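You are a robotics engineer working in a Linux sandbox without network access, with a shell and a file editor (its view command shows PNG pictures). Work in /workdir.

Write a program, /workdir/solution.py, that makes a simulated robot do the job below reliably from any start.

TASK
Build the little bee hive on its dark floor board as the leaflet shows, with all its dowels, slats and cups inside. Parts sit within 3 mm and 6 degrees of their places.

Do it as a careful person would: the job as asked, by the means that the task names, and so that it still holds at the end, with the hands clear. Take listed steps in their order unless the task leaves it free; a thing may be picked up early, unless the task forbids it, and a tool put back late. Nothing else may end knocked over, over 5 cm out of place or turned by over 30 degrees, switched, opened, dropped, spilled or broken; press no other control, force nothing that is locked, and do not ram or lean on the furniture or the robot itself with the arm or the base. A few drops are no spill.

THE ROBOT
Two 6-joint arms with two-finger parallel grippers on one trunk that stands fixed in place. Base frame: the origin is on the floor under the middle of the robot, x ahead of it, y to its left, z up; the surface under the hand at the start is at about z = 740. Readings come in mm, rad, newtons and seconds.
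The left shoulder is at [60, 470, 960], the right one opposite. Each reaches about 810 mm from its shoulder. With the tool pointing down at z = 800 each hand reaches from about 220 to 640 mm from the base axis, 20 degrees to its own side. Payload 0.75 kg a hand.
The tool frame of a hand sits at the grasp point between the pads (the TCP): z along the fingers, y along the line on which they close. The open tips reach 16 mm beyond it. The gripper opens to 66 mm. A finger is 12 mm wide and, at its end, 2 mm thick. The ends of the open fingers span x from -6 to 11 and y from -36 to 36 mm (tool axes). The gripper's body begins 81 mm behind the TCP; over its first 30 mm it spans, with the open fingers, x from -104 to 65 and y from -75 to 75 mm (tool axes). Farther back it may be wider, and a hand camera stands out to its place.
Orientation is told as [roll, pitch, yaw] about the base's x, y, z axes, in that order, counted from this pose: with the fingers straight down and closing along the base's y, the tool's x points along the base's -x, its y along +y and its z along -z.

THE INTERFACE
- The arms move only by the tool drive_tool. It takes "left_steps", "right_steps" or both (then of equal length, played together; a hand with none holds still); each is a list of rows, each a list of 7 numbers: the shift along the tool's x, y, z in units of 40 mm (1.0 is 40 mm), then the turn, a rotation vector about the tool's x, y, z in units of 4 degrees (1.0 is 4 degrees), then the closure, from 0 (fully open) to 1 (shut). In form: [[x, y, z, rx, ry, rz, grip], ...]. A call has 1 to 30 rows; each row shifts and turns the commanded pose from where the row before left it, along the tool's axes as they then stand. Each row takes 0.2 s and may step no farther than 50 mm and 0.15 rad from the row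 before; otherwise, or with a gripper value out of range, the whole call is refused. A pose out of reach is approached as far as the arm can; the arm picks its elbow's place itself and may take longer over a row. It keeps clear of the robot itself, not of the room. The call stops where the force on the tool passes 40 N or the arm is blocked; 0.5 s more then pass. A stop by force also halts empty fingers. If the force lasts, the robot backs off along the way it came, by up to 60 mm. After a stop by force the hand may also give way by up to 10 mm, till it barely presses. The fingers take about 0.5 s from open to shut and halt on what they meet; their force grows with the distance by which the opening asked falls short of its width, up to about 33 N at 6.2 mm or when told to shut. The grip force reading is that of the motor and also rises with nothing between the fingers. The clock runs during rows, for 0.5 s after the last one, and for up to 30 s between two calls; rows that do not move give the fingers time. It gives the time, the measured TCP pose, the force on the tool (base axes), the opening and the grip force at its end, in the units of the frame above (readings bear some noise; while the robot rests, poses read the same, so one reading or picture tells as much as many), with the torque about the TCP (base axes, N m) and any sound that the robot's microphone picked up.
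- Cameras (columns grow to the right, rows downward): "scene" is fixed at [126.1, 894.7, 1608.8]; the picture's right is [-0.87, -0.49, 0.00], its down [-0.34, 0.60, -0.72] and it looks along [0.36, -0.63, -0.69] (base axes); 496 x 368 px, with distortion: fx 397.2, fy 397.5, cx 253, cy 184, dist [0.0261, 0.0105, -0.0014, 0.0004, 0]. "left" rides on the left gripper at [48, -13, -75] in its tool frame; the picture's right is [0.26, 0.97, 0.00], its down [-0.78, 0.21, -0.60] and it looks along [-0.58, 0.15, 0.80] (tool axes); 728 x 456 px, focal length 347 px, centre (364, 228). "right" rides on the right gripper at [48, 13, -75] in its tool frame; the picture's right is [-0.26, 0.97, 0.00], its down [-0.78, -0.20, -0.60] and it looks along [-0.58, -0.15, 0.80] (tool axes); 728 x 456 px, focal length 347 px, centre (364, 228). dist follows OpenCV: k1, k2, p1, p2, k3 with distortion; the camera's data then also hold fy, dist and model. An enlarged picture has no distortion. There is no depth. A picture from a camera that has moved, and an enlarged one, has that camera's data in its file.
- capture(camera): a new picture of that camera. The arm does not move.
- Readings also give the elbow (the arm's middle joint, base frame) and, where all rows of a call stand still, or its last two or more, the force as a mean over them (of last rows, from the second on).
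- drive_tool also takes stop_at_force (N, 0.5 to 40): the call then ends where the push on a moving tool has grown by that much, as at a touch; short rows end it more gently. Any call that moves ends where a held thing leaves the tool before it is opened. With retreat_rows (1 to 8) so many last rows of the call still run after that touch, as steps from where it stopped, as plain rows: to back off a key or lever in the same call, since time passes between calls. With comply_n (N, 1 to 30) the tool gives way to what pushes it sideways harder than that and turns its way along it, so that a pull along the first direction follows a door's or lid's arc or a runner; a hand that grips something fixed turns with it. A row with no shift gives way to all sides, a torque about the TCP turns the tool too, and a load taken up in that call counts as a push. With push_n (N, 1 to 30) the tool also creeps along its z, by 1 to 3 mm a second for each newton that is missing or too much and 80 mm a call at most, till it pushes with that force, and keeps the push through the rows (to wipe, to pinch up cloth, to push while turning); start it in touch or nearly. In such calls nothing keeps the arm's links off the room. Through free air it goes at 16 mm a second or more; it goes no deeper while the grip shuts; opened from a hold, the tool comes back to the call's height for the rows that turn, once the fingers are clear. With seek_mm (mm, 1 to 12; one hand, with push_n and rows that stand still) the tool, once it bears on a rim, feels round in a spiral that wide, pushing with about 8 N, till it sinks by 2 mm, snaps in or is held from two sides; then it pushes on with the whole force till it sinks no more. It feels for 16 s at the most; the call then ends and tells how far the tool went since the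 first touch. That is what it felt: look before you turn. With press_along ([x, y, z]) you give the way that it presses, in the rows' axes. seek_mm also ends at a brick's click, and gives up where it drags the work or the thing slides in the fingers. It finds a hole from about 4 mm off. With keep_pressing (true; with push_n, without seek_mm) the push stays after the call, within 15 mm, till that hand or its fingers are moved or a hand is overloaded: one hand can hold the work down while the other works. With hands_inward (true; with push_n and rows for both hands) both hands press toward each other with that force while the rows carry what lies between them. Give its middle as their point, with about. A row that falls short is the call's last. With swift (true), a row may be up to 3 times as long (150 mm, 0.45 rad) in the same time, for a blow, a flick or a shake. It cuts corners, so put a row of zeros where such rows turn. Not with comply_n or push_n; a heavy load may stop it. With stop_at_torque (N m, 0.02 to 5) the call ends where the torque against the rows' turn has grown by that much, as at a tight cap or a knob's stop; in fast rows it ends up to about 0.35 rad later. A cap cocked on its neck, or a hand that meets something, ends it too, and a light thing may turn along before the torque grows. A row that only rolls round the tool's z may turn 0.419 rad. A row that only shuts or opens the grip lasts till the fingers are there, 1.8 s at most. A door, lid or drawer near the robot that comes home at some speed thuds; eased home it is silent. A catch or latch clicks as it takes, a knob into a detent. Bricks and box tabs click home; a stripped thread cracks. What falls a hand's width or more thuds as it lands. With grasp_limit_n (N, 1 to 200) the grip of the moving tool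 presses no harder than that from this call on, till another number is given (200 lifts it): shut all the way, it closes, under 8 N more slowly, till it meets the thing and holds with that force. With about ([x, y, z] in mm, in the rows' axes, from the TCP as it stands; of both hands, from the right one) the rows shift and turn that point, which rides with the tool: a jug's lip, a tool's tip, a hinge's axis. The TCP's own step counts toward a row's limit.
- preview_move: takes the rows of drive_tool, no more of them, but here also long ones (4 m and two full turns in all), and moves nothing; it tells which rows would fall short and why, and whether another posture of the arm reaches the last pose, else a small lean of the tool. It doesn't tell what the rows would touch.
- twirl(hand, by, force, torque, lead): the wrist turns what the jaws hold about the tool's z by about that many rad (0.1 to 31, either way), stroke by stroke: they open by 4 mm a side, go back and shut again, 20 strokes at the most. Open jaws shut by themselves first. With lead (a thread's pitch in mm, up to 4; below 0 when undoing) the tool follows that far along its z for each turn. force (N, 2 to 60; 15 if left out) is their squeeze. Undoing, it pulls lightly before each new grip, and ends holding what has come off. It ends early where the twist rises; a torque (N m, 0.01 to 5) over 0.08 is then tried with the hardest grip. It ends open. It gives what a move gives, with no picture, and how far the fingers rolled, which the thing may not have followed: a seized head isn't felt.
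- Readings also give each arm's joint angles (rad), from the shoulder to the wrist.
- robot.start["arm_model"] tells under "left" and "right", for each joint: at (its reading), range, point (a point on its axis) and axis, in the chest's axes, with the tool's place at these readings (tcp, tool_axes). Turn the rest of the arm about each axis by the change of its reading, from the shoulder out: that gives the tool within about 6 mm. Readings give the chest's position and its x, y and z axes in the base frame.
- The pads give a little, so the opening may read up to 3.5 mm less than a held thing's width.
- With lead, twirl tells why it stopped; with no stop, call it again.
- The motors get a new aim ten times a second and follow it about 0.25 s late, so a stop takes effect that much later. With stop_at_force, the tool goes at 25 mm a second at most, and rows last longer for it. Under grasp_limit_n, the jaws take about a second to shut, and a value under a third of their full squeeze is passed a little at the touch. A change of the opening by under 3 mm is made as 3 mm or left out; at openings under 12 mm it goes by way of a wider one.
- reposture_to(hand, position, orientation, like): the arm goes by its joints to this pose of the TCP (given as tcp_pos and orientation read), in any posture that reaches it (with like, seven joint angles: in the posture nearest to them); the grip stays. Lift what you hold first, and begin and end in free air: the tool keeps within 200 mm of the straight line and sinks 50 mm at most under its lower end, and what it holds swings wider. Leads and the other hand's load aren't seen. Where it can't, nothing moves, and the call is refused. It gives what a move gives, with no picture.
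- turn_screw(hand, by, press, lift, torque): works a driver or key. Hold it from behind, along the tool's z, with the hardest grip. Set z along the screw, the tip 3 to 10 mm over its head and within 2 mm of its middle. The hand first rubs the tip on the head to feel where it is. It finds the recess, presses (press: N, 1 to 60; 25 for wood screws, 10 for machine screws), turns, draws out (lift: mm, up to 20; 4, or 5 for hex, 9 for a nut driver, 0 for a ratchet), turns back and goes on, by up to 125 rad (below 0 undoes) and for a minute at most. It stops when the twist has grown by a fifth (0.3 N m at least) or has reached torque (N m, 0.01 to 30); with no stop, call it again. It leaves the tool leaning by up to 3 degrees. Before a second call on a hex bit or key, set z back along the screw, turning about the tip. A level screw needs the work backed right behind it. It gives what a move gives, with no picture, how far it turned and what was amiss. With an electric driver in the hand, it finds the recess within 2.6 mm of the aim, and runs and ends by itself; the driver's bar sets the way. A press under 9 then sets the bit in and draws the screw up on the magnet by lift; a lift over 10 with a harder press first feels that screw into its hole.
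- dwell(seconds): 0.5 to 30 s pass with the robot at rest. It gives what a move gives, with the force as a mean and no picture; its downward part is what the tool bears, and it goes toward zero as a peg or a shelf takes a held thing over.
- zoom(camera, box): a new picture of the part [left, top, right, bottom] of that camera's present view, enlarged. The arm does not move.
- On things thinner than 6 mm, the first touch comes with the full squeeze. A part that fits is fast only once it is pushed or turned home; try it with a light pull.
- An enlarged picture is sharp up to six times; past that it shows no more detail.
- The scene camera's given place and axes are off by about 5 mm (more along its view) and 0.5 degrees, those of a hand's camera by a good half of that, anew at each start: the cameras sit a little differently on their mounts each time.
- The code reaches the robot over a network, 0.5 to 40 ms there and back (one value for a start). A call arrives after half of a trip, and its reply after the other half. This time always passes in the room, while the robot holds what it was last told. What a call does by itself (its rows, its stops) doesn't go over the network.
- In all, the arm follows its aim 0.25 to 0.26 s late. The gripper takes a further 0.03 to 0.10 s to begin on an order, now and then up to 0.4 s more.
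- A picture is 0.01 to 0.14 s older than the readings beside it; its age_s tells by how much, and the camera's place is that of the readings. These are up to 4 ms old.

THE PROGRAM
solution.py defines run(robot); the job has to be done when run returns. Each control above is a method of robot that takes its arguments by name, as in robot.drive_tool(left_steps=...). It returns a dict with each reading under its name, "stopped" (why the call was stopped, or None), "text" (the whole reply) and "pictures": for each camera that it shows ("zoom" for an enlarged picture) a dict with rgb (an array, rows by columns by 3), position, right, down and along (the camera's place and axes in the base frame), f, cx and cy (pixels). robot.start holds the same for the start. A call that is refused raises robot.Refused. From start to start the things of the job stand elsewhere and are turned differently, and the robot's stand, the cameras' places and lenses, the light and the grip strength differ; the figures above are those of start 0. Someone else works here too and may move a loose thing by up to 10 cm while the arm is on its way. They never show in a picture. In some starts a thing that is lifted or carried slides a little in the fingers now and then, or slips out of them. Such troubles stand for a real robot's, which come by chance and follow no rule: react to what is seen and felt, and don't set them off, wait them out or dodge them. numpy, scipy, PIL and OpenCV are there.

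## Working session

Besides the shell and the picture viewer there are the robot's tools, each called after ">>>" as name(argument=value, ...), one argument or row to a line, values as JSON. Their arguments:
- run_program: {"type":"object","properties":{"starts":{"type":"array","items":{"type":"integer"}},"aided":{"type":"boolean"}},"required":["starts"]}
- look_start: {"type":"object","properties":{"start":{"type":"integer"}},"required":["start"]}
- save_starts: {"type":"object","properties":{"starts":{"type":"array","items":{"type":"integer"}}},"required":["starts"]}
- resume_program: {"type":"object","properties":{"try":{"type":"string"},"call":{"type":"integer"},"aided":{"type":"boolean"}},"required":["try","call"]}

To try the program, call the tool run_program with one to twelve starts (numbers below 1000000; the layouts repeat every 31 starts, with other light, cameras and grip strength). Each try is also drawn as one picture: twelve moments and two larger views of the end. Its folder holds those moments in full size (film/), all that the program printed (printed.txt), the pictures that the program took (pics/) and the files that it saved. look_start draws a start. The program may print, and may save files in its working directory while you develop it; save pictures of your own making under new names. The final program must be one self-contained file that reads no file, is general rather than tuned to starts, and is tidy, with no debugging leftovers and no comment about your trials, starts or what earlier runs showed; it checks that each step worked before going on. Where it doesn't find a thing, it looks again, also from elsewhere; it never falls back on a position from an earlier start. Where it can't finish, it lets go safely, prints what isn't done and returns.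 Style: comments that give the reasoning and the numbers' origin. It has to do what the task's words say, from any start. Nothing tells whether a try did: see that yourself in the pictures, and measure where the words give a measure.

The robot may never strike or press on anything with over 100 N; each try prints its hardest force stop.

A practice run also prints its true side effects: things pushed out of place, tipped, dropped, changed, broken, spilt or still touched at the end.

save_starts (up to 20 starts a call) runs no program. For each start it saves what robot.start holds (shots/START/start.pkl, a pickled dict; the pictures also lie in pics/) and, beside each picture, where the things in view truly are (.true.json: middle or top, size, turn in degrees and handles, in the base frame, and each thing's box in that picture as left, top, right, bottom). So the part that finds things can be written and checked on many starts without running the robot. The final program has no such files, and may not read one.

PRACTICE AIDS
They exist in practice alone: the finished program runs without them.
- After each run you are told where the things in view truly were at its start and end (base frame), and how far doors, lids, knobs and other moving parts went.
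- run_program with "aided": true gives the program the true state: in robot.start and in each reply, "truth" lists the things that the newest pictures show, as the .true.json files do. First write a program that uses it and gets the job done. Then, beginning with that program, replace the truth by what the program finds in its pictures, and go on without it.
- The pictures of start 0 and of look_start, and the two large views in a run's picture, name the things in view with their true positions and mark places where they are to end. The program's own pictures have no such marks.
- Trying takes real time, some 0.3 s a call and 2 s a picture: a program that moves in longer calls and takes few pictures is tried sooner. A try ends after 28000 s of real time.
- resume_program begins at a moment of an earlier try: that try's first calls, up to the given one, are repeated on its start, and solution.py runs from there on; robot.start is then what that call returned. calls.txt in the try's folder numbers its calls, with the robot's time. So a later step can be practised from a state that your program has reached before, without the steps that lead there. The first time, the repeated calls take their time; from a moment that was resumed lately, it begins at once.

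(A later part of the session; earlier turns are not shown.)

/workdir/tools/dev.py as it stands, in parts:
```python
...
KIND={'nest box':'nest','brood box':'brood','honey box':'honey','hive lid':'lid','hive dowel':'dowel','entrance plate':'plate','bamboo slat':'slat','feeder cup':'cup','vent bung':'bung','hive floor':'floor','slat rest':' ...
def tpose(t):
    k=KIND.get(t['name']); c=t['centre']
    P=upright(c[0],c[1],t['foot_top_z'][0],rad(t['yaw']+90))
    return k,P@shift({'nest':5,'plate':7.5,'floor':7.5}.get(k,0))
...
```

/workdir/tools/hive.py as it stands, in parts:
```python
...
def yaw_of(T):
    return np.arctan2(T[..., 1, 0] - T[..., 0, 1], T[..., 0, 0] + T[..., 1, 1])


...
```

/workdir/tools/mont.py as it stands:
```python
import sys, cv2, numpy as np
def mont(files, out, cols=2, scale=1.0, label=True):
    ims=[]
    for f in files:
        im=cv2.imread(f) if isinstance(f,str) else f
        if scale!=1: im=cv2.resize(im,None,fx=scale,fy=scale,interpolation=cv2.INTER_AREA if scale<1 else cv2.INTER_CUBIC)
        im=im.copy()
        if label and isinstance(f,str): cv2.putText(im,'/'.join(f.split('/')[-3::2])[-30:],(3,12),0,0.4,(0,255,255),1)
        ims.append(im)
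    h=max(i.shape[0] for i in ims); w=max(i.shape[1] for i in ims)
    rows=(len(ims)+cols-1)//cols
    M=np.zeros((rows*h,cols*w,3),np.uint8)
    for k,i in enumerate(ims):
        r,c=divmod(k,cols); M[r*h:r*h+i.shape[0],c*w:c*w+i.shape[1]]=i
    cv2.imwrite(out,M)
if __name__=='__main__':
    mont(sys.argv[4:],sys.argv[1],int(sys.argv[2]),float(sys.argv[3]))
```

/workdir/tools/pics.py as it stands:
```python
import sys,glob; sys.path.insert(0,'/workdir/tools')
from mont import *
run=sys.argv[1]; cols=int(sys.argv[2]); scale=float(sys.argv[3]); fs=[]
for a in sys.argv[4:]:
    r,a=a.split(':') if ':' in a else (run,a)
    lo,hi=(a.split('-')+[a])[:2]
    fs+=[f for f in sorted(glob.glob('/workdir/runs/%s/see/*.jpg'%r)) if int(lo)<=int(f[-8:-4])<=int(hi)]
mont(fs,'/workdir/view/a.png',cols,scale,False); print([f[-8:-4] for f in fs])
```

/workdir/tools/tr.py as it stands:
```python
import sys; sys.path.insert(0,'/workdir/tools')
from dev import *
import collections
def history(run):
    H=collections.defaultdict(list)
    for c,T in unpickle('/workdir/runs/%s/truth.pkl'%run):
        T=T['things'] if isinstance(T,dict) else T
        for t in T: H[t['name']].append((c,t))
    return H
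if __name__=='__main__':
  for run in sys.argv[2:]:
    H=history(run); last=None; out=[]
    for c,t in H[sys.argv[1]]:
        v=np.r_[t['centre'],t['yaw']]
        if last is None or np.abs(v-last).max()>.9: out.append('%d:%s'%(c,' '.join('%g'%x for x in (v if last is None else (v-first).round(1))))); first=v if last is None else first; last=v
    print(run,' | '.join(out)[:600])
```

```bash
cd /workdir && awk '$1>=592 && $1<=640' runs/029_start41/log.txt | cut -c1-150 | head -50; python3 tools/tr.py "honey box" 029_start41; python3 tools/pics.py 029_start41 3 0.8 589-615
```

```text
592   see pick ne97/42 br96/43 ho84/244 fl80/20
592    slid [-0.1 -0.2 -0.1  0.5 -0.0 -0.2]
592 CHECKPOINT picked t=936 cpu=83
593    REPLY stopped in row 7 (left hand): the held thing left the tool; the commanded pose is now the measured one left joints allow a turn about the
593 TROUBLE the left arm was stopped: stopped in row 7 (left hand): the held thing left the tool; the commanded pose is now the measured one
597 travel left 8 [-2.9 -3.2 -1.8  0.5  0.8  0.2]
598   see search ne80/126 li92/138 br76/132 ho18/254 fl90/36 tr94/207 re46/54 pl86/68 cu82/43 cu79/60 bu89/37
601 travel left 26 [ 0.4  4.4 -0.6  0.3 -0.1 -0.4]
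602   see search ne86/178 br96/64 ho9/244 fl83/99 re44/20 pl85/83
602 score 1.2
602 confirm honey [373.0  21.0] [373.0  21.0] 0.44 -8
602 confirm honey [373.0  21.0] [373.0  21.0] 0.37 -13
602 confirm honey [373.0  21.0] [373.0  21.0] 0.42 5
602 confirm honey [373.0  21.0] [373.0  21.0] 0.42 -4
602 score 0.8
602 confirm honey [395.0  93.0] [395.0  93.0] 0.25 -5
602 confirm honey [395.0  93.0] [395.0  93.0] 0.26 -8
602 confirm honey [395.0  93.0] [395.0  93.0] 0.25 -30
602 confirm honey [395.0  93.0] [395.0  93.0] 0.26 -20
602 score 0.8
602 confirm honey [ 378.0 -359.0] [ 378.0 -359.0] 0.33 6
602 confirm honey [ 378.0 -359.0] [ 378.0 -359.0] 0.29 -8
602 confirm honey [ 378.0 -359.0] [ 378.0 -359.0] 0.3 -6
602 confirm honey [ 378.0 -359.0] [ 378.0 -359.0] 0.3 8
602 score 0.6
602 confirm honey [601.0 650.0] [601.0 650.0] 0.31 9
602 confirm honey [601.0 650.0] [601.0 650.0] 0.29 -4
602 confirm honey [601.0 650.0] [601.0 650.0] 0.31 -9
602 confirm honey [601.0 650.0] [601.0 650.0] 0.3 4
604 travel left 18 [-2.4 -0.2 -1.6 -0.2  0.1 -0.3]
605   see search ne78/161 li77/84 br92/147 ho15/280 fl77/89 tr94/85 re69/93 pl77/84 do69/30 do77/11
605 score 1.6
605 confirm honey [374.0  22.0] [374.0  22.0] 0.38 -27
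605 confirm honey [374.0  22.0] [374.0  22.0] 0.4 10
605 confirm honey [374.0  22.0] [374.0  22.0] 0.39 -27
605 confirm honey [374.0  22.0] [374.0  22.0] 0.39 -42
605 score 0.9
605 confirm honey [766.0 486.0] [766.0 486.0] 0.28 4
605 confirm honey [766.0 486.0] [766.0 486.0] 0.26 -9
605 confirm honey [766.0 486.0] [766.0 486.0] 0.26 -4
605 confirm honey [766.0 486.0] [766.0 486.0] 0.24 9
605 score 0.8
605 confirm honey [395.0  88.0] [395.0  88.0] 0.21 -48
605 confirm honey [395.0  88.0] [395.0  88.0] 0.24 -47
605 confirm honey [395.0  88.0] [395.0  88.0] 0.25 -34
605 confirm honey [395.0  88.0] [395.0  88.0] 0.22 -35
605 score 0.7
605 confirm honey [403.0 208.0] [403.0 208.0] 0.3 -41
605 confirm honey [403.0 208.0] [403.0 208.0] 0.3 -4
605 confirm honey [403.0 208.0] [403.0 208.0] 0.33 -8
029_start41 3:701 -116 762 3 | 574:-1 0 24 0 | 577:-328 189 15 -2 | 585:-326 185 0 -3 | 592:-327 186 28 -3 | 598:-317 140 5 -12
['0589', '0592', '0598', '0602', '0605', '0608', '0611', '0614']
```

View /workdir/view/a.png

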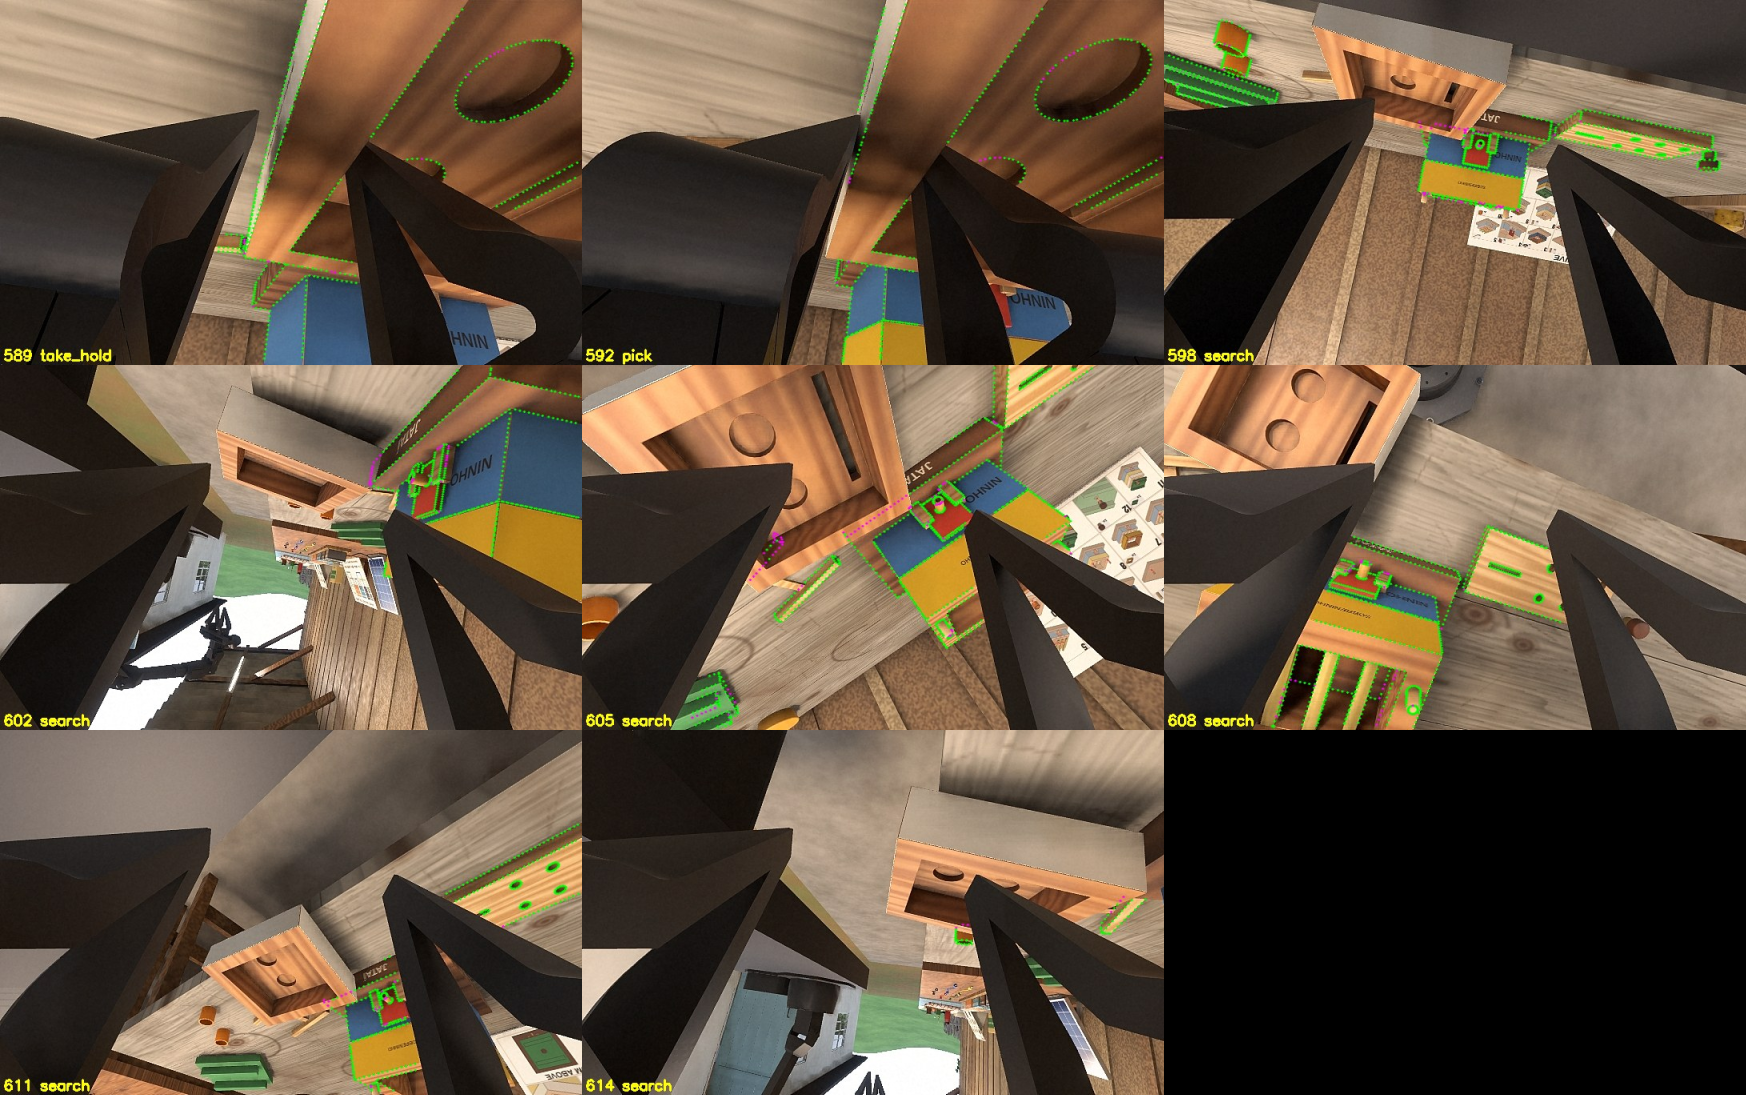

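```bash
cd /workdir && python3 tools/score.py 029_start35 029_start42 029_start45 029_start46 029_start50 029_start62 029_start65 029_start69 029_start75 029_start78 029_start79 2>&1 | cut -c1-260; for r in 46 45; do echo == $r; grep -E "MISFIT|NUDGE|TROUBLE|CHECKPOINT step 1[456]" runs/029_start$r/log.txt | cut -c1-130; for n in "hive floor" "nest box" "brood box" "honey box" "hive lid"; do python3 tools/tr.py "$n" 029_start$r | sed -E "s/^[^ ]+/$n/"; done; done
```

```text
029_start35    worst 99.0 | do1.2 do0.7 ne0.1 pl0.5 sl0.0 sl0.0 sl1.4 do0.7 do1.2 br1.4 do0.7 do1.2 ho0.0 cu1.0 cu2.2 li1.7 bung MISSING
029_start42    worst 3.6 | do1.6 do1.2 ne1.0 pl1.8 sl0.0 sl1.0 sl1.0 do1.6 do1.6 br1.4 do2.3 do1.6 ho1.4 cu1.0 cu3.6 li1.7 bu1.1
029_start45    worst 3.4 | do1.2 do1.7 ne1.2 pl1.2 sl2.0 sl1.2 sl2.7 do1.2 do1.0 br1.8 do1.9 do1.9 ho1.3 cu3.4 cu2.7 li2.0 bu0.9
029_start46    worst 3.7 | do2.3 do2.3 ne2.2 pl3.4 sl2.2 sl2.8 sl2.0 do2.1 do3.7 br2.0 do2.1 do2.3 ho1.4 cu1.0 cu2.2 li1.7 bu1.5
029_start50    worst 2.7 | do1.0 do1.0 ne1.8 pl2.5 sl1.2 sl1.8 sl1.8 do2.1 do2.1 br1.8 do1.9 do1.4 ho1.2 cu2.7 cu2.7 li2.0 bu0.9
029_start62    worst 2.2 | do1.2 do0.7 ne1.0 pl1.8 sl1.4 sl1.4 sl2.2 do1.2 do0.7 br1.0 do1.2 do1.2 ho1.0 cu1.0 cu1.0 li1.4 bu1.5
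029_start65    worst 99.0 | do3.7 do3.7 ne4.5 pl4.9 sl5.0 sl5.0 sl4.5 do4.5 do3.7 br3.2 do4.5 do3.2 ho4.1 cu5.1 cu4.0 li4.2 bung MISSING
029_start69    worst 99.0 | do1.2 do0.7 ne1.4 pl1.5 sl1.4 sl1.4 sl1.0 do0.7 do0.7/3° br1.0 do1.2 do0.7 ho0.0 cu1.0 cu1.4 li1.7 bung MISSING
029_start75    worst 99.0 | do0.7 do1.2 ne1.0 pl0.5 sl1.0 sl0.0 sl1.4 do1.2 do1.2 br1.4 do0.7 do0.7 ho0.0 cu1.0 cu0.0 li1.7 bung MISSING
029_start78    worst 3.2 | do0.7 do1.2 ne1.0 pl0.5 sl2.2 sl1.0 sl0.0 do1.6 do3.1 br2.0 do1.6 do3.2 ho2.2 cu1.0 cu1.4 li1.7 bu1.5
029_start79    worst 2.7 | do0.7 do0.7 ne1.0 pl2.7 sl1.0 sl0.8 sl1.6 do1.2 do1.2 br0.8 do0.7 do1.4 ho1.0 cu1.0 cu1.2 li1.0 bu0.6
== 46
327 MISFIT [-1.1 -0.7 -0.4]
515 CHECKPOINT step 14 t=766 cpu=58
528 MISFIT [-0.7 -0.8 -0.4] [-1.8 -1.1 -0.0] [-2.8 -2.4 -0.3]
528 NUDGE brood right [ 0.0  0.0 30.0] 0.0 gain 1.8
560 MISFIT [-0.7 -0.8 -0.4] [-0.4 -1.2 -0.2] [-1.2 -2.3 -0.3]
560 NUDGE honey right [90.0  0.0 40.0] -20.0 gain 2.3
631 MISFIT [-0.3  0.3  0.5] [0.0 2.2 2.1] [-0.3  4.7  3.3]
631 NUDGE brood left [270.0   0.0  30.0] -20.0 gain 1.8
663 MISFIT [-0.3  0.1  0.6] [-0.6  0.4  1.6] [-0.4  2.4  3.3]
663 NUDGE brood left [ 0.0  0.0 30.0] 60.0 gain 1.3
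710 MISFIT [ 0.7  0.4 -0.4] [ 1.6  0.7 -0.5] [2.1 2.7 1.1]
710 NUDGE honey left [270.0   0.0  60.0] 20.0 gain 2.9
750 MISFIT [ 0.7  0.4 -0.4] [ 1.5  0.6 -0.5] [ 2.1  0.3 -0.3]
775 CHECKPOINT step 15 t=1118 cpu=78
801 CHECKPOINT step 16 t=1160 cpu=79
814 MISFIT [ 0.8  0.3 -0.3] [ 1.0  1.4 -0.5] [ 0.8  2.0 -0.2] [ 0.9  1.4 -0.3]
814 NUDGE brood left [270.0   0.0  30.0] -40.0 gain 1.5
859 MISFIT [ 0.7 -0.5  0.2] [ 0.8 -1.0  0.6] [ 0.7 -0.4  1.1] [ 1.0 -1.3  1.0]
859 NUDGE lid right [90.0  0.0 30.0] 60.0 gain 1.6
885 MISFIT [ 0.6 -0.6  0.1] [ 0.8 -1.1  0.8] [ 0.7 -0.5  1.2] [ 0.9 -0.9  0.6]
885 NUDGE brood right [90.0  0.0 30.0] 60.0 gain 1.3
917 MISFIT [ 0.6 -0.4  0.1] [ 1.0 -0.2  0.4] [0.8 0.7 0.5] [ 1.0  0.3 -0.3]
hive floor 
nest box 3:572 182 770 8 | 129:-1 0 26 0 | 131:-28 -211 62 -98 | 134:-26 -211 48 -98 | 139:-28 -211 30 -98 | 146:-26 -212 30 -98 | 167:-27 -213 30 -97 | 191:-26 -212 30 -97 | 199:-29 -214 30 -98 | 223:-29 -215 30 -98 | 227:-29 -214 30 -98 | 231:-30 -215 30 -98 | 307:-30 -214 30 -98 | 371:-29 -214 30 -98 | 621:-29 -213 30 -98 | 696:-28 -213 30 -98 | 845:-28 -214 30 -98
brood box 3:607 425 765 171 | 337:0 2 28 0 | 339:-118 -20 24 -111 | 346:-118 -21 0 -111 | 353:-121 -19 27 -111 | 356:-58 -457 125 -260 | 359:-59 -456 107 -261 | 364:-60 -457 90 -261 | 515:-60 -458 90 -261 | 546:-59 -458 90 -261 | 579:-59 -457 90 -261 | 590:-59 -456 90 -261 | 602:-59 -455 90 -260 | 613:-59 -454 90 -260 | 621:-59 -454 90 -259 | 649:-59 -456 90 -260 | 674:-58 -456 90 -260 | 682:-57 -456 90 -261 | 696:-56 -456 90 -261 | 768:-56 -455 90 -261 | 795:-57 -455 90 -261 | 834:-57 -456 90 -261 | 842:-57 -457 90 -260 | 845:-57 -458 90 -260 | 903:-57 -457 90 -261
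honey box 3:607 -310 762 -9 | 431:-1 -1 28 0 | 433:-25 -2 24 -66 | 440:-26 -2 0 -66 | 447:-26 -2 28 -66 | 449:-61 279 174 -81 | 452:-60 276 158 -81 | 457:-61 277 140 -81 | 466:-60 278 140 -81 | 485:-62 277 140 -81 | 509:-62 276 140 -81 | 515:-61 276 140 -81 | 546:-60 276 140 -81 | 576:-60 277 140 -81 | 579:-60 278 140 -81 | 581:-59 278 140 -81 | 584:-59 279 140 -81 | 590:-59 281 140 -80 | 602:-59 282 140 -79 | 613:-59 283 140 -79 | 621:-59 284 140 -78 | 649:-59 281 140 -79 | 674:-58 281 140 -79 | 682:-58 281 140 -80 | 696:-56 281 140 -80 | 725:-56 280 140 -81 | 732:-56 279 140 -81 | 795:-58 281 140 -81 
hive lid 3:587 -525 759 93 | 759:-3 0 27 0 | 761:-37 493 206 -3 | 764:-40 491 188 -3 | 768:-36 494 180 -2 | 795:-38 495 180 -3 | 834:-38 494 180 -3 | 842:-38 493 180 -3 | 845:-38 492 180 -2 | 871:-38 493 180 -2 | 903:-38 494 180 -3
== 45
381 MISFIT [-1.3 -1.0 -0.5]
381 NUDGE nest left [ 0.0  0.0 30.0] -40.0 gain 1.4
405 MISFIT [-0.6 -0.8  0.0]
630 TROUBLE the cup doesn't go in
714 TROUBLE the cup doesn't go in
797 CHECKPOINT step 14 t=1357 cpu=101
812 MISFIT [-1.6  1.8  0.1] [-2.4  4.2  1.5] [-3.0  6.4  2.2]
812 NUDGE nest left [ 0.0  0.0 50.0] -40.0 gain 1.5
841 MISFIT [-1.4  1.5  0.3] [-2.1  3.5  1.4] [-2.3  5.6  2.5]
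841 NUDGE nest left [ 0.0  0.0 50.0] -40.0 gain 1.1
881 MISFIT [-1.0  1.4  0.5] [-1.7  3.3  1.5] [-1.8  5.4  2.7]
881 NUDGE nest left [ 0.0  0.0 50.0] 40.0 gain 1.1
911 MISFIT [-1.0  1.4  0.6] [-1.7  3.3  1.5] [-1.8  5.3  2.6]
911 NUDGE nest left [ 0.0  0.0 50.0] 40.0 gain 1.1
945 MISFIT [-0.2  1.2  0.3] [-0.9  3.0  1.2] [-0.8  5.0  2.4]
945 NUDGE brood left [270.0   0.0  30.0] 20.0 gain 3.2
986 MISFIT [-0.3  1.2  0.2] [-0.5  0.8  0.4] [-0.5  1.9  1.5]
986 NUDGE honey left [270.0   0.0  50.0] 60.0 gain 2.4
1021 MISFIT [-0.3  1.2  0.2] [-0.5  0.7  0.2] [-0.3  0.4  0.3]
1049 CHECKPOINT step 15 t=1794 cpu=123
1074 CHECKPOINT step 16 t=1837 cpu=124
1087 MISFIT [-0.2  1.1  0.3] [-0.9  0.6  0.6] [-1.4  1.1  0.7] [-2.2  1.6  0.2]
1087 NUDGE honey left [ 0.0  0.0 30.0] 60.0 gain 1.6
1117 MISFIT [-0.2  1.2  0.2] [-0.6  0.5  0.3] [ 0.2  1.0 -0.2] [-0.4  1.6 -0.6]
1117 NUDGE lid left [270.0   0.0  30.0] -40.0 gain 1.7
1144 MISFIT [-0.2  1.3  0.3] [-0.7  0.8  0.4] [ 0.2  0.9 -0.1] [-0.4  0.4  0.1]
hive floor 26:543 70 755 -90 | 288:-1 1 0 0
nest box 3:612 330 770 -91 | 129:0 -1 27 0 | 131:-70 -262 66 1 | 134:-68 -261 47 1 | 138:-65 -259 41 1 | 142:-67 -260 48 1 | 147:-68 -260 30 1 | 157:-67 -260 30 1 | 176:-66 -260 30 1 | 180:-66 -261 30 1 | 236:-66 -260 30 2 | 280:-67 -259 30 2 | 288:-69 -258 30 2 | 313:-70 -261 30 1 | 319:-69 -261 30 1 | 338:-69 -260 30 1 | 608:-69 -258 30 1 | 689:-70 -257 30 1 | 824:-69 -257 30 2 | 864:-69 -258 30 2 | 928:-68 -258 30 1
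brood box 3:515 593 765 -66 | 416:-1 2 29 0 | 418:32 -527 129 -24 | 421:34 -522 108 -24 | 429:33 -523 90 -24 | 437:34 -524 90 -24 | 480:34 -523 90 -24 | 596:32 -521 90 -24 | 608:32 -520 90 -24 | 618:32 -519 90 -24 | 629:31 -519 90 -24 | 675:32 -519 90 -23 | 689:32 -518 90 -23 | 702:32 -517 90 -23 | 706:32 -518 90 -23 | 864:33 -519 90 -23 | 965:34 -520 90 -23 | 968:34 -521 90 -23 | 972:34 -522 90 -23 | 1043:33 -522 90 -23
honey box 3:676 -154 762 -75 | 496:-5 -2 21 0 | 498:-340 116 23 -15 | 506:-337 117 0 -15 | 513:-338 116 29 -15 | 515:-127 225 174 -15 | 518:-130 222 159 -15 | 525:-124 224 150 -15 | 529:-128 223 158 -15 | 533:-128 225 140 -15 | 542:-128 224 140 -15 | 584:-128 224 140 -14 | 588:-128 225 140 -14 | 596:-130 228 140 -15 | 600:-130 228 140 -14 | 608:-129 229 140 -14 | 629:-130 230 140 -14 | 665:-131 230 140 -14 | 675:-129 230 140 -13 | 689:-129 231 141 -13 | 693:-129 231 140 -13 | 702:-130 232 141 -13 | 706:-130 231 140 -13 | 824:-130 230 140 -13 | 864:-129 230 140 -13 | 928:-128 230 140 -13 | 965:-128 228 1
hive lid 3:552 -460 759 -80 | 1033:0 0 29 -1 | 1036:-3 531 204 -9 | 1039:1 535 191 -9 | 1043:-3 532 180 -10 | 1049:-4 532 180 -10 | 1068:-6 533 180 -10 | 1074:-5 533 180 -10 | 1103:-4 532 180 -10 | 1130:-4 531 180 -10
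```

```bash
cd /workdir && awk '$1>=560 && $1<=631' runs/029_start46/log.txt | cut -c1-150 | head -100; python3 tools/pics.py 029_start46 3 0.7 564-590
```

```text
560   see inspect ne79/170 br87/138 ho90/120 fl81/129 tr83/7 re78/46 pl80/57
560 MISFIT [-0.7 -0.8 -0.4] [-0.4 -1.2 -0.2] [-1.2 -2.3 -0.3]
560 NUDGE honey right [90.0  0.0 40.0] -20.0 gain 2.3
561 travel left 18 [-1.0  0.3 -0.2  0.1 -0.2 -0.1]
562 travel right 20 [-1.0  2.1  2.5  0.0  0.1  0.3]
563   see nudge ne99/55 br98/170 ho91/153
565   see nudge ne99/40 br99/165 ho89/174
565  start [-1.2 -2.2 -0.3] lack 2.2
566   push 0.0 [ 1.0 -1.5  0.1  0.2 -0.1 -0.0] F [-6.8 -2.1 -0.4]
567   push 0.4 [ 1.4 -0.8  0.3  0.2 -0.1 -0.2] F [-7.0 -3.7 -0.7]
568   push 0.8 [ 1.5 -0.8  0.3  0.2 -0.1 -0.2] F [-4.7 -3.6  0.2]
569   push 1.2 [ 1.8 -0.8  0.2  0.1 -0.2 -0.3] F [-4.2 -3.7 -0.6]
570   push 1.6 [ 1.8 -0.8  0.2  0.1 -0.2 -0.3] F [-3.5 -3.8  0.0]
571   push 2.0 [ 1.8 -0.8  0.2  0.1 -0.2 -0.3] F [-3.2 -2.2 -0.1]
572   push 2.4 [ 1.9 -0.7  0.1  0.1 -0.2 -0.3] F [-4.1 -2.5  0.2]
573   push 2.8 [ 1.9 -0.6 -0.0  0.0 -0.0 -0.5] F [-5.6 -3.1  0.3]
574   push 3.2 [ 2.3 -0.2  0.5  0.1 -0.1 -0.5] F [-7.2 -5.5  0.4]
575   push 3.6 [ 1.7  0.4  0.7  0.2  0.1 -0.5] F [-5.0 -2.9  0.0]
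576   see nudge ne97/22 br94/151 ho92/174
576   now [-0.8 -1.0 -0.1] lack 1.0
577   push 4.0 [ 1.6  1.0 -0.3  0.0  0.6 -0.2] F [-6.4 -3.9 -0.8]
578   push 4.4 [ 2.1  1.3  0.0  0.1  0.6 -0.3] F [-8.0 -4.6  0.5]
579   see nudge ne97/22 br89/151 ho88/174
579   now [-1.1 -0.8 -0.7] lack 0.9
580   push 4.8 [ 2.3  1.6  0.7 -0.0  0.1 -0.5] F [-0.4 -1.5  0.3]
581   see nudge ne99/20 br100/147 ho94/172
581   now [-1.6 -1.5 -0.2] lack 1.4
582   push 5.2 [ 2.5  1.7  0.8  0.2  0.0 -0.6] F [-1.1 -1.5  1.6]
583   push 5.6 [ 2.2  2.1  0.7  0.2  0.1 -0.6] F [-4.0 -2.9 -0.3]
584   see nudge ne100/20 br100/146 ho92/174
584   now [-1.8 -1.4 -0.2] lack 1.4
585   push 6.0 [ 2.0  2.5  0.8  0.4  0.0 -0.6] F [-3.0 -2.8  0.5]
586   push 6.4 [ 2.0  2.6  0.7  0.4  0.0 -0.6] F [-7.7 -4.0  0.2]
587   push 6.8 [ 2.0  2.6  0.7  0.4  0.0 -0.6] F [-4.2 -3.8  0.1]
588   push 7.2 [ 2.1  2.5  0.9  0.4  0.0 -0.6] F [-4.0 -4.1 -0.2]
589   push 7.6 [ 2.4  4.0  1.1  0.8  0.1 -0.6] F [ 1.6 -1.6  0.9]
590   see nudge ne97/19 br99/145 ho94/175
590   now [-2.2 -1.4 -0.2] lack 1.4
591   push 8.0 [ 2.4  3.5  1.1  0.9 -0.1 -0.7] F [-1.1 -2.6  0.3]
592   push 8.4 [ 2.4  3.5  1.1  0.9 -0.1 -0.7] F [-1.4 -2.6 -0.2]
593   push 8.8 [ 2.4  3.5  1.0  0.9 -0.1 -0.7] F [-0.2 -3.2  0.8]
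594   push 9.2 [ 2.6  3.6  1.0  1.0 -0.1 -0.7] F [ 3.5 -1.8  1.6]
595   push 9.6 [ 2.6  3.6  0.9  0.9 -0.1 -0.7] F [ 1.9 -1.8 -0.1]
596   push 10.0 [ 2.5  3.6  0.8  0.9 -0.1 -0.7] F [ 2.4 -0.7  0.7]
597   push 10.4 [ 1.5  3.7  0.8  0.9  0.1 -0.6] F [-1.3 -4.2  0.5]
598   push 10.8 [ 1.5  3.8  0.8  0.9  0.2 -0.5] F [-4.7 -5.0 -0.1]
599   push 11.2 [ 1.5  3.8  0.8  0.9  0.2 -0.6] F [ 0.0 -1.9 -0.1]
600   push 11.6 [ 1.5  4.2  1.0  1.0  0.2 -0.6] F [-1.1 -3.4 -0.9]
601   push 12.0 [ 2.1  4.7  1.3  1.2  0.1 -0.8] F [ 2.6 -1.8  0.7]
602   see nudge ne90/19 br99/142 ho93/170
602   now [-2.4 -1.2 -0.1] lack 1.2
603   push 12.4 [ 1.7  4.4  1.1  1.1  0.2 -0.8] F [ 2.0 -2.6  0.5]
604   push 12.8 [ 1.7  4.4  1.0  1.1  0.2 -0.8] F [-1.2 -2.6 -0.5]
605   push 13.2 [ 1.8  4.4  1.0  1.1  0.1 -0.9] F [ 3.5 -1.2  0.0]
606   push 13.6 [ 1.7  4.4  0.9  1.1  0.1 -0.8] F [ 3.3 -2.2  1.0]
607   push 14.0 [ 1.7  5.1  1.4  1.4  0.2 -0.9] F [-0.2 -3.8  0.8]
608   push 14.4 [ 1.7  5.1  1.4  1.4  0.2 -0.9] F [ 0.3 -3.5  0.5]
609   push 14.8 [ 1.7  5.2  1.4  1.4  0.2 -0.9] F [ 0.3 -2.8  0.5]
610   push 15.2 [ 1.7  5.2  1.4  1.4  0.2 -0.9] F [-0.8 -3.3 -0.4]
611   push 15.6 [ 1.9  5.2  1.4  1.4  0.2 -1.0] F [ 0.3 -4.1  0.6]
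612   push 16.0 [ 0.7  6.1  1.8  1.6  0.5 -0.8] F [-4.0 -6.4 -0.9]
613   see nudge ne85/20 br98/141 ho92/167
613   now [-2.9 -1.0  0.1] lack 0.9
614   push 16.4 [ 0.3  5.5  1.8  1.6  0.7 -0.9] F [-1.0 -4.1  0.6]
615   push 16.8 [ 0.5  5.7  1.9  1.7  0.6 -1.0] F [ 0.0 -3.5  0.4]
616   push 17.2 [ 0.5  5.8  2.0  1.7  0.6 -1.0] F [-2.2 -3.8  0.9]
617   push 17.6 [ 0.5  5.8  1.9  1.7  0.6 -1.0] F [ 2.3 -3.0  0.2]
620 travel right 8 [ 0.6  1.6 -1.9  0.1 -0.2  0.5]
621   see inspect ne79/171 br81/138 ho80/121 fl93/134 tr86/115 pl81/64
623 travel right 15 [-1.0  0.5 -1.2 -0.0  0.3  0.3]
624   see inspect ne77/196 br65/158 ho90/269 fl97/122 tr93/7 re84/57 pl76/93 cu83/36 cu82/36
625 travel right 19 [-1.5  1.6 -4.4  0.3  0.6  0.1]
627 travel left 20 [ 1.3 -2.4  2.2 -0.5 -0.3  0.0]
628   see inspect ne77/150 br89/119 ho90/231 fl84/125 re74/28 pl82/58 cu50/8 cu70/30
630 travel left 13 [ 1.1  0.3 -1.1  0.3 -0.2 -0.0]
631   see inspect ne76/167 li85/144 br76/127 ho87/260 fl80/145 tr94/158 pl68/90 cu69/42 cu74/38
631 MISFIT [-0.3  0.3  0.5] [0.0 2.2 2.1] [-0.3  4.7  3.3]
631 NUDGE brood left [270.0   0.0  30.0] -20.0 gain 1.8
['0565', '0576', '0579', '0581', '0584', '0590']
```

View /workdir/view/a.png

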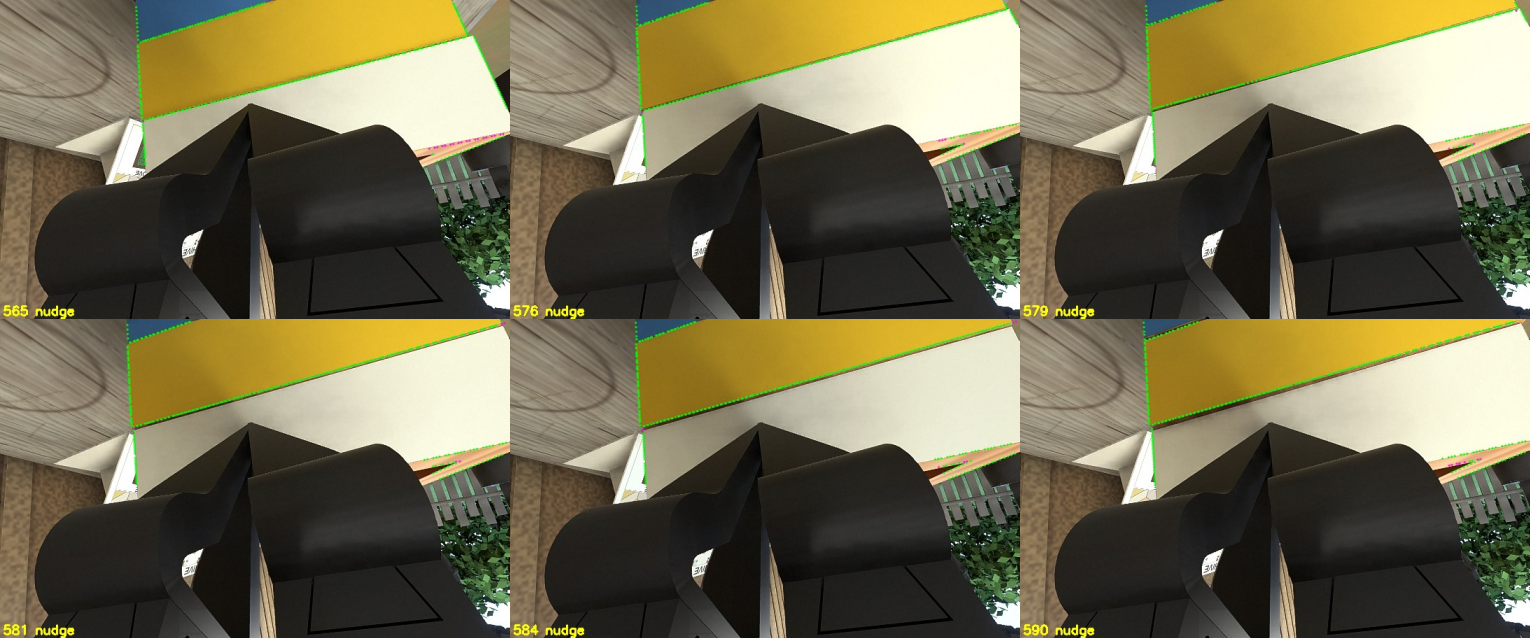

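```bash
cd /workdir && cat > tools/nstat.py <<'E'
import sys,glob,re; sys.path.insert(0,'/workdir/tools')
from tr import *
NAME={v:k for k,v in KIND.items()}
num=lambda s:np.array([float(x) for x in re.findall(r'-?\d+\.\d+',s)])
for pat in sys.argv[1:]:
  for f in sorted(glob.glob('/workdir/runs/%s/log.txt'%pat)):
    run=f.split('/')[-2]; H=history(run); out=None
    def tru(kind,c):
        e=[t for k,t in H[NAME[kind]] if k<=c][-1]; return tpose(e)[1]
    for l in open(f):
        w=l.split()
        if len(w)<2: continue
        if w[1]=='NUDGE':
            if out: print(out)
            kind=w[2]; v=num(l); side=rad(v[0]); along=v[3]; d=np.array([np.cos(side),np.sin(side)]); way=np.r_[d,-along*80/8100]
            out='%s %s %s %s s%d t%d a%d:'%(run[9:],w[0],kind[:2],w[3][0],v[0],v[2],along)
        if w[1]=='start': v=num(l); m0=v[:3]; T0=tru(kind,int(w[0])); out+=' lack %.1f'%v[-1]
        if w[1]=='push': v=num(l); force=v[0]; adv=v[1:3]@d
        if w[1]=='now':
            v=num(l); T=inv(T0)@tru(kind,int(w[0])); t=np.r_[T[:2,3],80*yaw_of(T)]
            at=np.r_[d,-along/80]
            out+=' | %.0fN a%.1f e%.1f t%.1f'%(force,adv,(v[:3]-m0)@at,t@at)
    if out: print(out)
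E
python3 tools/nstat.py '029*' '027*' | cut -c1-220 | head -70
```

```text
35 365 ne r s90 t40 a-20: lack 1.3 | 3N a0.5 e1.1 t1.0
35 846 br l s0 t30 a40: lack 3.1 | 0N a0.3 e0.9 t0.0 | 3N a1.6 e1.3 t2.0 | 6N a2.4 e1.1 t2.0 | 7N a3.3 e1.2 t3.7 | 12N a4.0 e1.7 t4.7 | 13N a5.0 e1.8 t4.7 | 14N a6.1 e2.0 t6.7
35 916 br r s90 t50 a-60: lack 1.1 | 3N a0.0 e0.5 t0.0 | 6N a0.7 e0.5 t1.0 | 7N a1.2 e0.5 t2.0 | 8N a1.5 e0.5 t2.0
35 960 ho r s90 t30 a-20: lack 1.2 | 4N a0.0 e1.1 t1.0
35 1092 li l s270 t40 a-20: lack 1.6 | 3N a0.1 e0.5 t1.0 | 4N a0.6 e0.7 t1.0 | 4N a1.0 e1.1 t2.0
41 458 ne l s0 t30 a40: lack 1.3 | 1N a0.0 e0.8 t0.0
42 330 ne r s90 t40 a-40: lack 1.9 | 2N a0.2 e0.6 t1.0 | 4N a1.5 e2.8 t3.8
42 562 ho l s0 t30 a20: lack 2.2 | 2N a0.4 e1.7 t2.3
42 652 br l s270 t30 a0: lack 1.2 | 7N a1.0 e1.9 t1.0
45 381 ne l s0 t30 a-40: lack 1.2 | 0N a0.0 e0.9 t0.0
45 812 ne l s0 t50 a-40: lack 1.3 | 2N a0.0 e0.6 t1.7
45 841 ne l s0 t50 a-40: lack 1.0 | 6N a0.0 e0.7 t-0.0
45 881 ne l s0 t50 a40: lack 1.0 | 2N a0.1 e0.3 t0.0
45 911 ne l s0 t50 a40: lack 1.0 | 4N a0.6 e1.1 t1.7
45 945 br l s270 t30 a20: lack 3.2 | 5N a0.1 e1.8 t1.0 | 6N a0.9 e2.0 t2.0 | 7N a1.4 e2.7 t3.0
45 986 ho l s270 t50 a60: lack 2.1 | 2N a0.3 e1.3 t1.0 | 5N a2.1 e2.2 t3.0
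45 1087 ho l s0 t30 a60: lack 1.2 | 3N a0.7 e0.5 t1.0 | 3N a1.6 e0.9 t2.0
45 1117 li l s270 t30 a-40: lack 1.6 | 2N a0.3 e1.0 t1.0
46 528 br r s0 t30 a0: lack 1.7 | 4N a1.1 e1.4 t1.0
46 560 ho r s90 t40 a-20: lack 2.2 | 4N a0.4 e1.3 t1.0 | 4N a1.3 e1.3 t2.0 | 5N a1.6 e0.7 t2.0 | 6N a2.1 e0.8 t3.0 | 8N a4.0 e0.8 t5.3 | 12N a4.7 e1.1 t6.7 | 16N a6.1 e1.3 t7.7
46 631 br l s270 t30 a-20: lack 1.8 | 5N a0.7 e1.1 t1.6
46 663 br l s0 t30 a60: lack 1.1 | 1N a0.9 e0.2 t1.0 | 4N a1.8 e0.0 t3.0 | 9N a3.6 e0.6 t4.0
46 710 ho l s270 t60 a20: lack 2.7 | 2N a0.1 e1.2 t0.0 | 3N a0.8 e1.6 t1.3 | 5N a1.5 e1.9 t2.3 | 6N a2.2 e2.3 t2.3
46 814 br l s270 t30 a-40: lack 1.4 | 5N a0.2 e0.4 t1.0 | 8N a1.1 e0.7 t2.7 | 9N a2.3 e1.6 t3.7
46 859 li r s90 t30 a60: lack 1.3 | 2N a0.2 e1.3 t-1.0
46 885 br r s90 t30 a60: lack 1.2 | 4N a0.7 e1.1 t2.0
50 666 li l s270 t30 a-40: lack 1.3 | 2N a0.1 e0.5 t-1.0 | 3N a0.7 e0.7 t-2.0
62 381 ne l s270 t30 a20: lack 1.5 | 4N a0.2 e1.2 t1.0
65 363 ne r s90 t40 a-40: lack 2.0 | 1N a0.0 e0.4 t0.0 | 3N a1.5 e1.4 t2.0 | 5N a2.2 e2.2 t2.8
65 1057 ne l s270 t50 a0: lack 1.5 | 7N a0.1 e0.4 t1.0 | 13N a1.0 e1.5 t2.0
65 1112 br l s0 t30 a0: lack 2.2 | 3N a0.0 e0.8 t1.0 | 5N a0.8 e2.6 t3.0
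65 1221 ho l s270 t30 a20: lack 2.0 | 4N a0.2 e1.4 t1.0
65 1251 ho l s270 t30 a0: lack 1.1 | 4N a0.2 e0.5 t0.0
65 1283 li l s0 t30 a0: lack 1.7 | 0N a0.1 e1.1 t1.0
65 1306 li l s270 t30 a0: lack 1.5 | 1N a0.1 e1.1 t1.0
69 354 ne r s90 t40 a0: lack 1.2 | 2N a0.2 e0.7 t0.0
69 674 br l s0 t30 a20: lack 1.6 | 5N a0.1 e0.9 t1.0 | 6N a1.4 e2.4 t3.0
75 354 ne r s90 t40 a-40: lack 1.9 | 3N a0.0 e1.3 t1.8
75 588 br r s90 t30 a40: lack 1.3 | 2N a0.0 e0.7 t0.0
78 534 ne r s90 t50 a0: lack 1.3 | 3N a0.2 e0.6 t1.0
78 846 ne l s0 t50 a-40: lack 1.4 | 4N a0.3 e1.2 t1.0
78 880 br l s0 t30 a20: lack 1.5 | 2N a0.5 e1.1 t1.0
78 905 ho l s270 t40 a40: lack 2.5 | 2N a0.4 e1.6 t1.0 | 4N a1.1 e2.1 t2.0
78 1030 br l s0 t30 a40: lack 1.3 | 2N a0.1 e0.3 t1.0 | 4N a1.1 e0.4 t2.0 | 6N a2.7 e0.4 t3.7 | 10N a4.0 e0.8 t4.7
78 1080 ho l s270 t30 a-60: lack 1.0 | 4N a1.3 e1.9 t3.1
79 360 ne l s0 t50 a40: lack 1.5 | 1N a0.1 e0.8 t0.0 | 2N a0.7 e1.2 t0.0
79 647 li l s270 t30 a-20: lack 1.6 | 2N a0.4 e1.2 t2.0
32 393 ne l s270 t30 a0: lack 1.3 | 4N a0.4 e1.4 t2.0
32 726 li l s0 t30 a0: lack 1.6 | 1N a0.1 e1.5 t-1.0
37 323 ne l s270 t30 a0: lack 1.4 | 4N a0.4 e1.5 t1.0
40 438 ne l s270 t30 a0: lack 1.3 | 3N a0.2 e1.3 t1.0
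40 755 ho l s0 t30 a0: lack 1.7 | 4N a0.7 e1.8 t2.0
49 718 ho l s270 t30 a60: lack 1.3 | 7N a1.2 e0.7 t3.0
49 756 li l s0 t30 a-60: lack 1.2 | 0N a0.2 e1.0 t1.1
```

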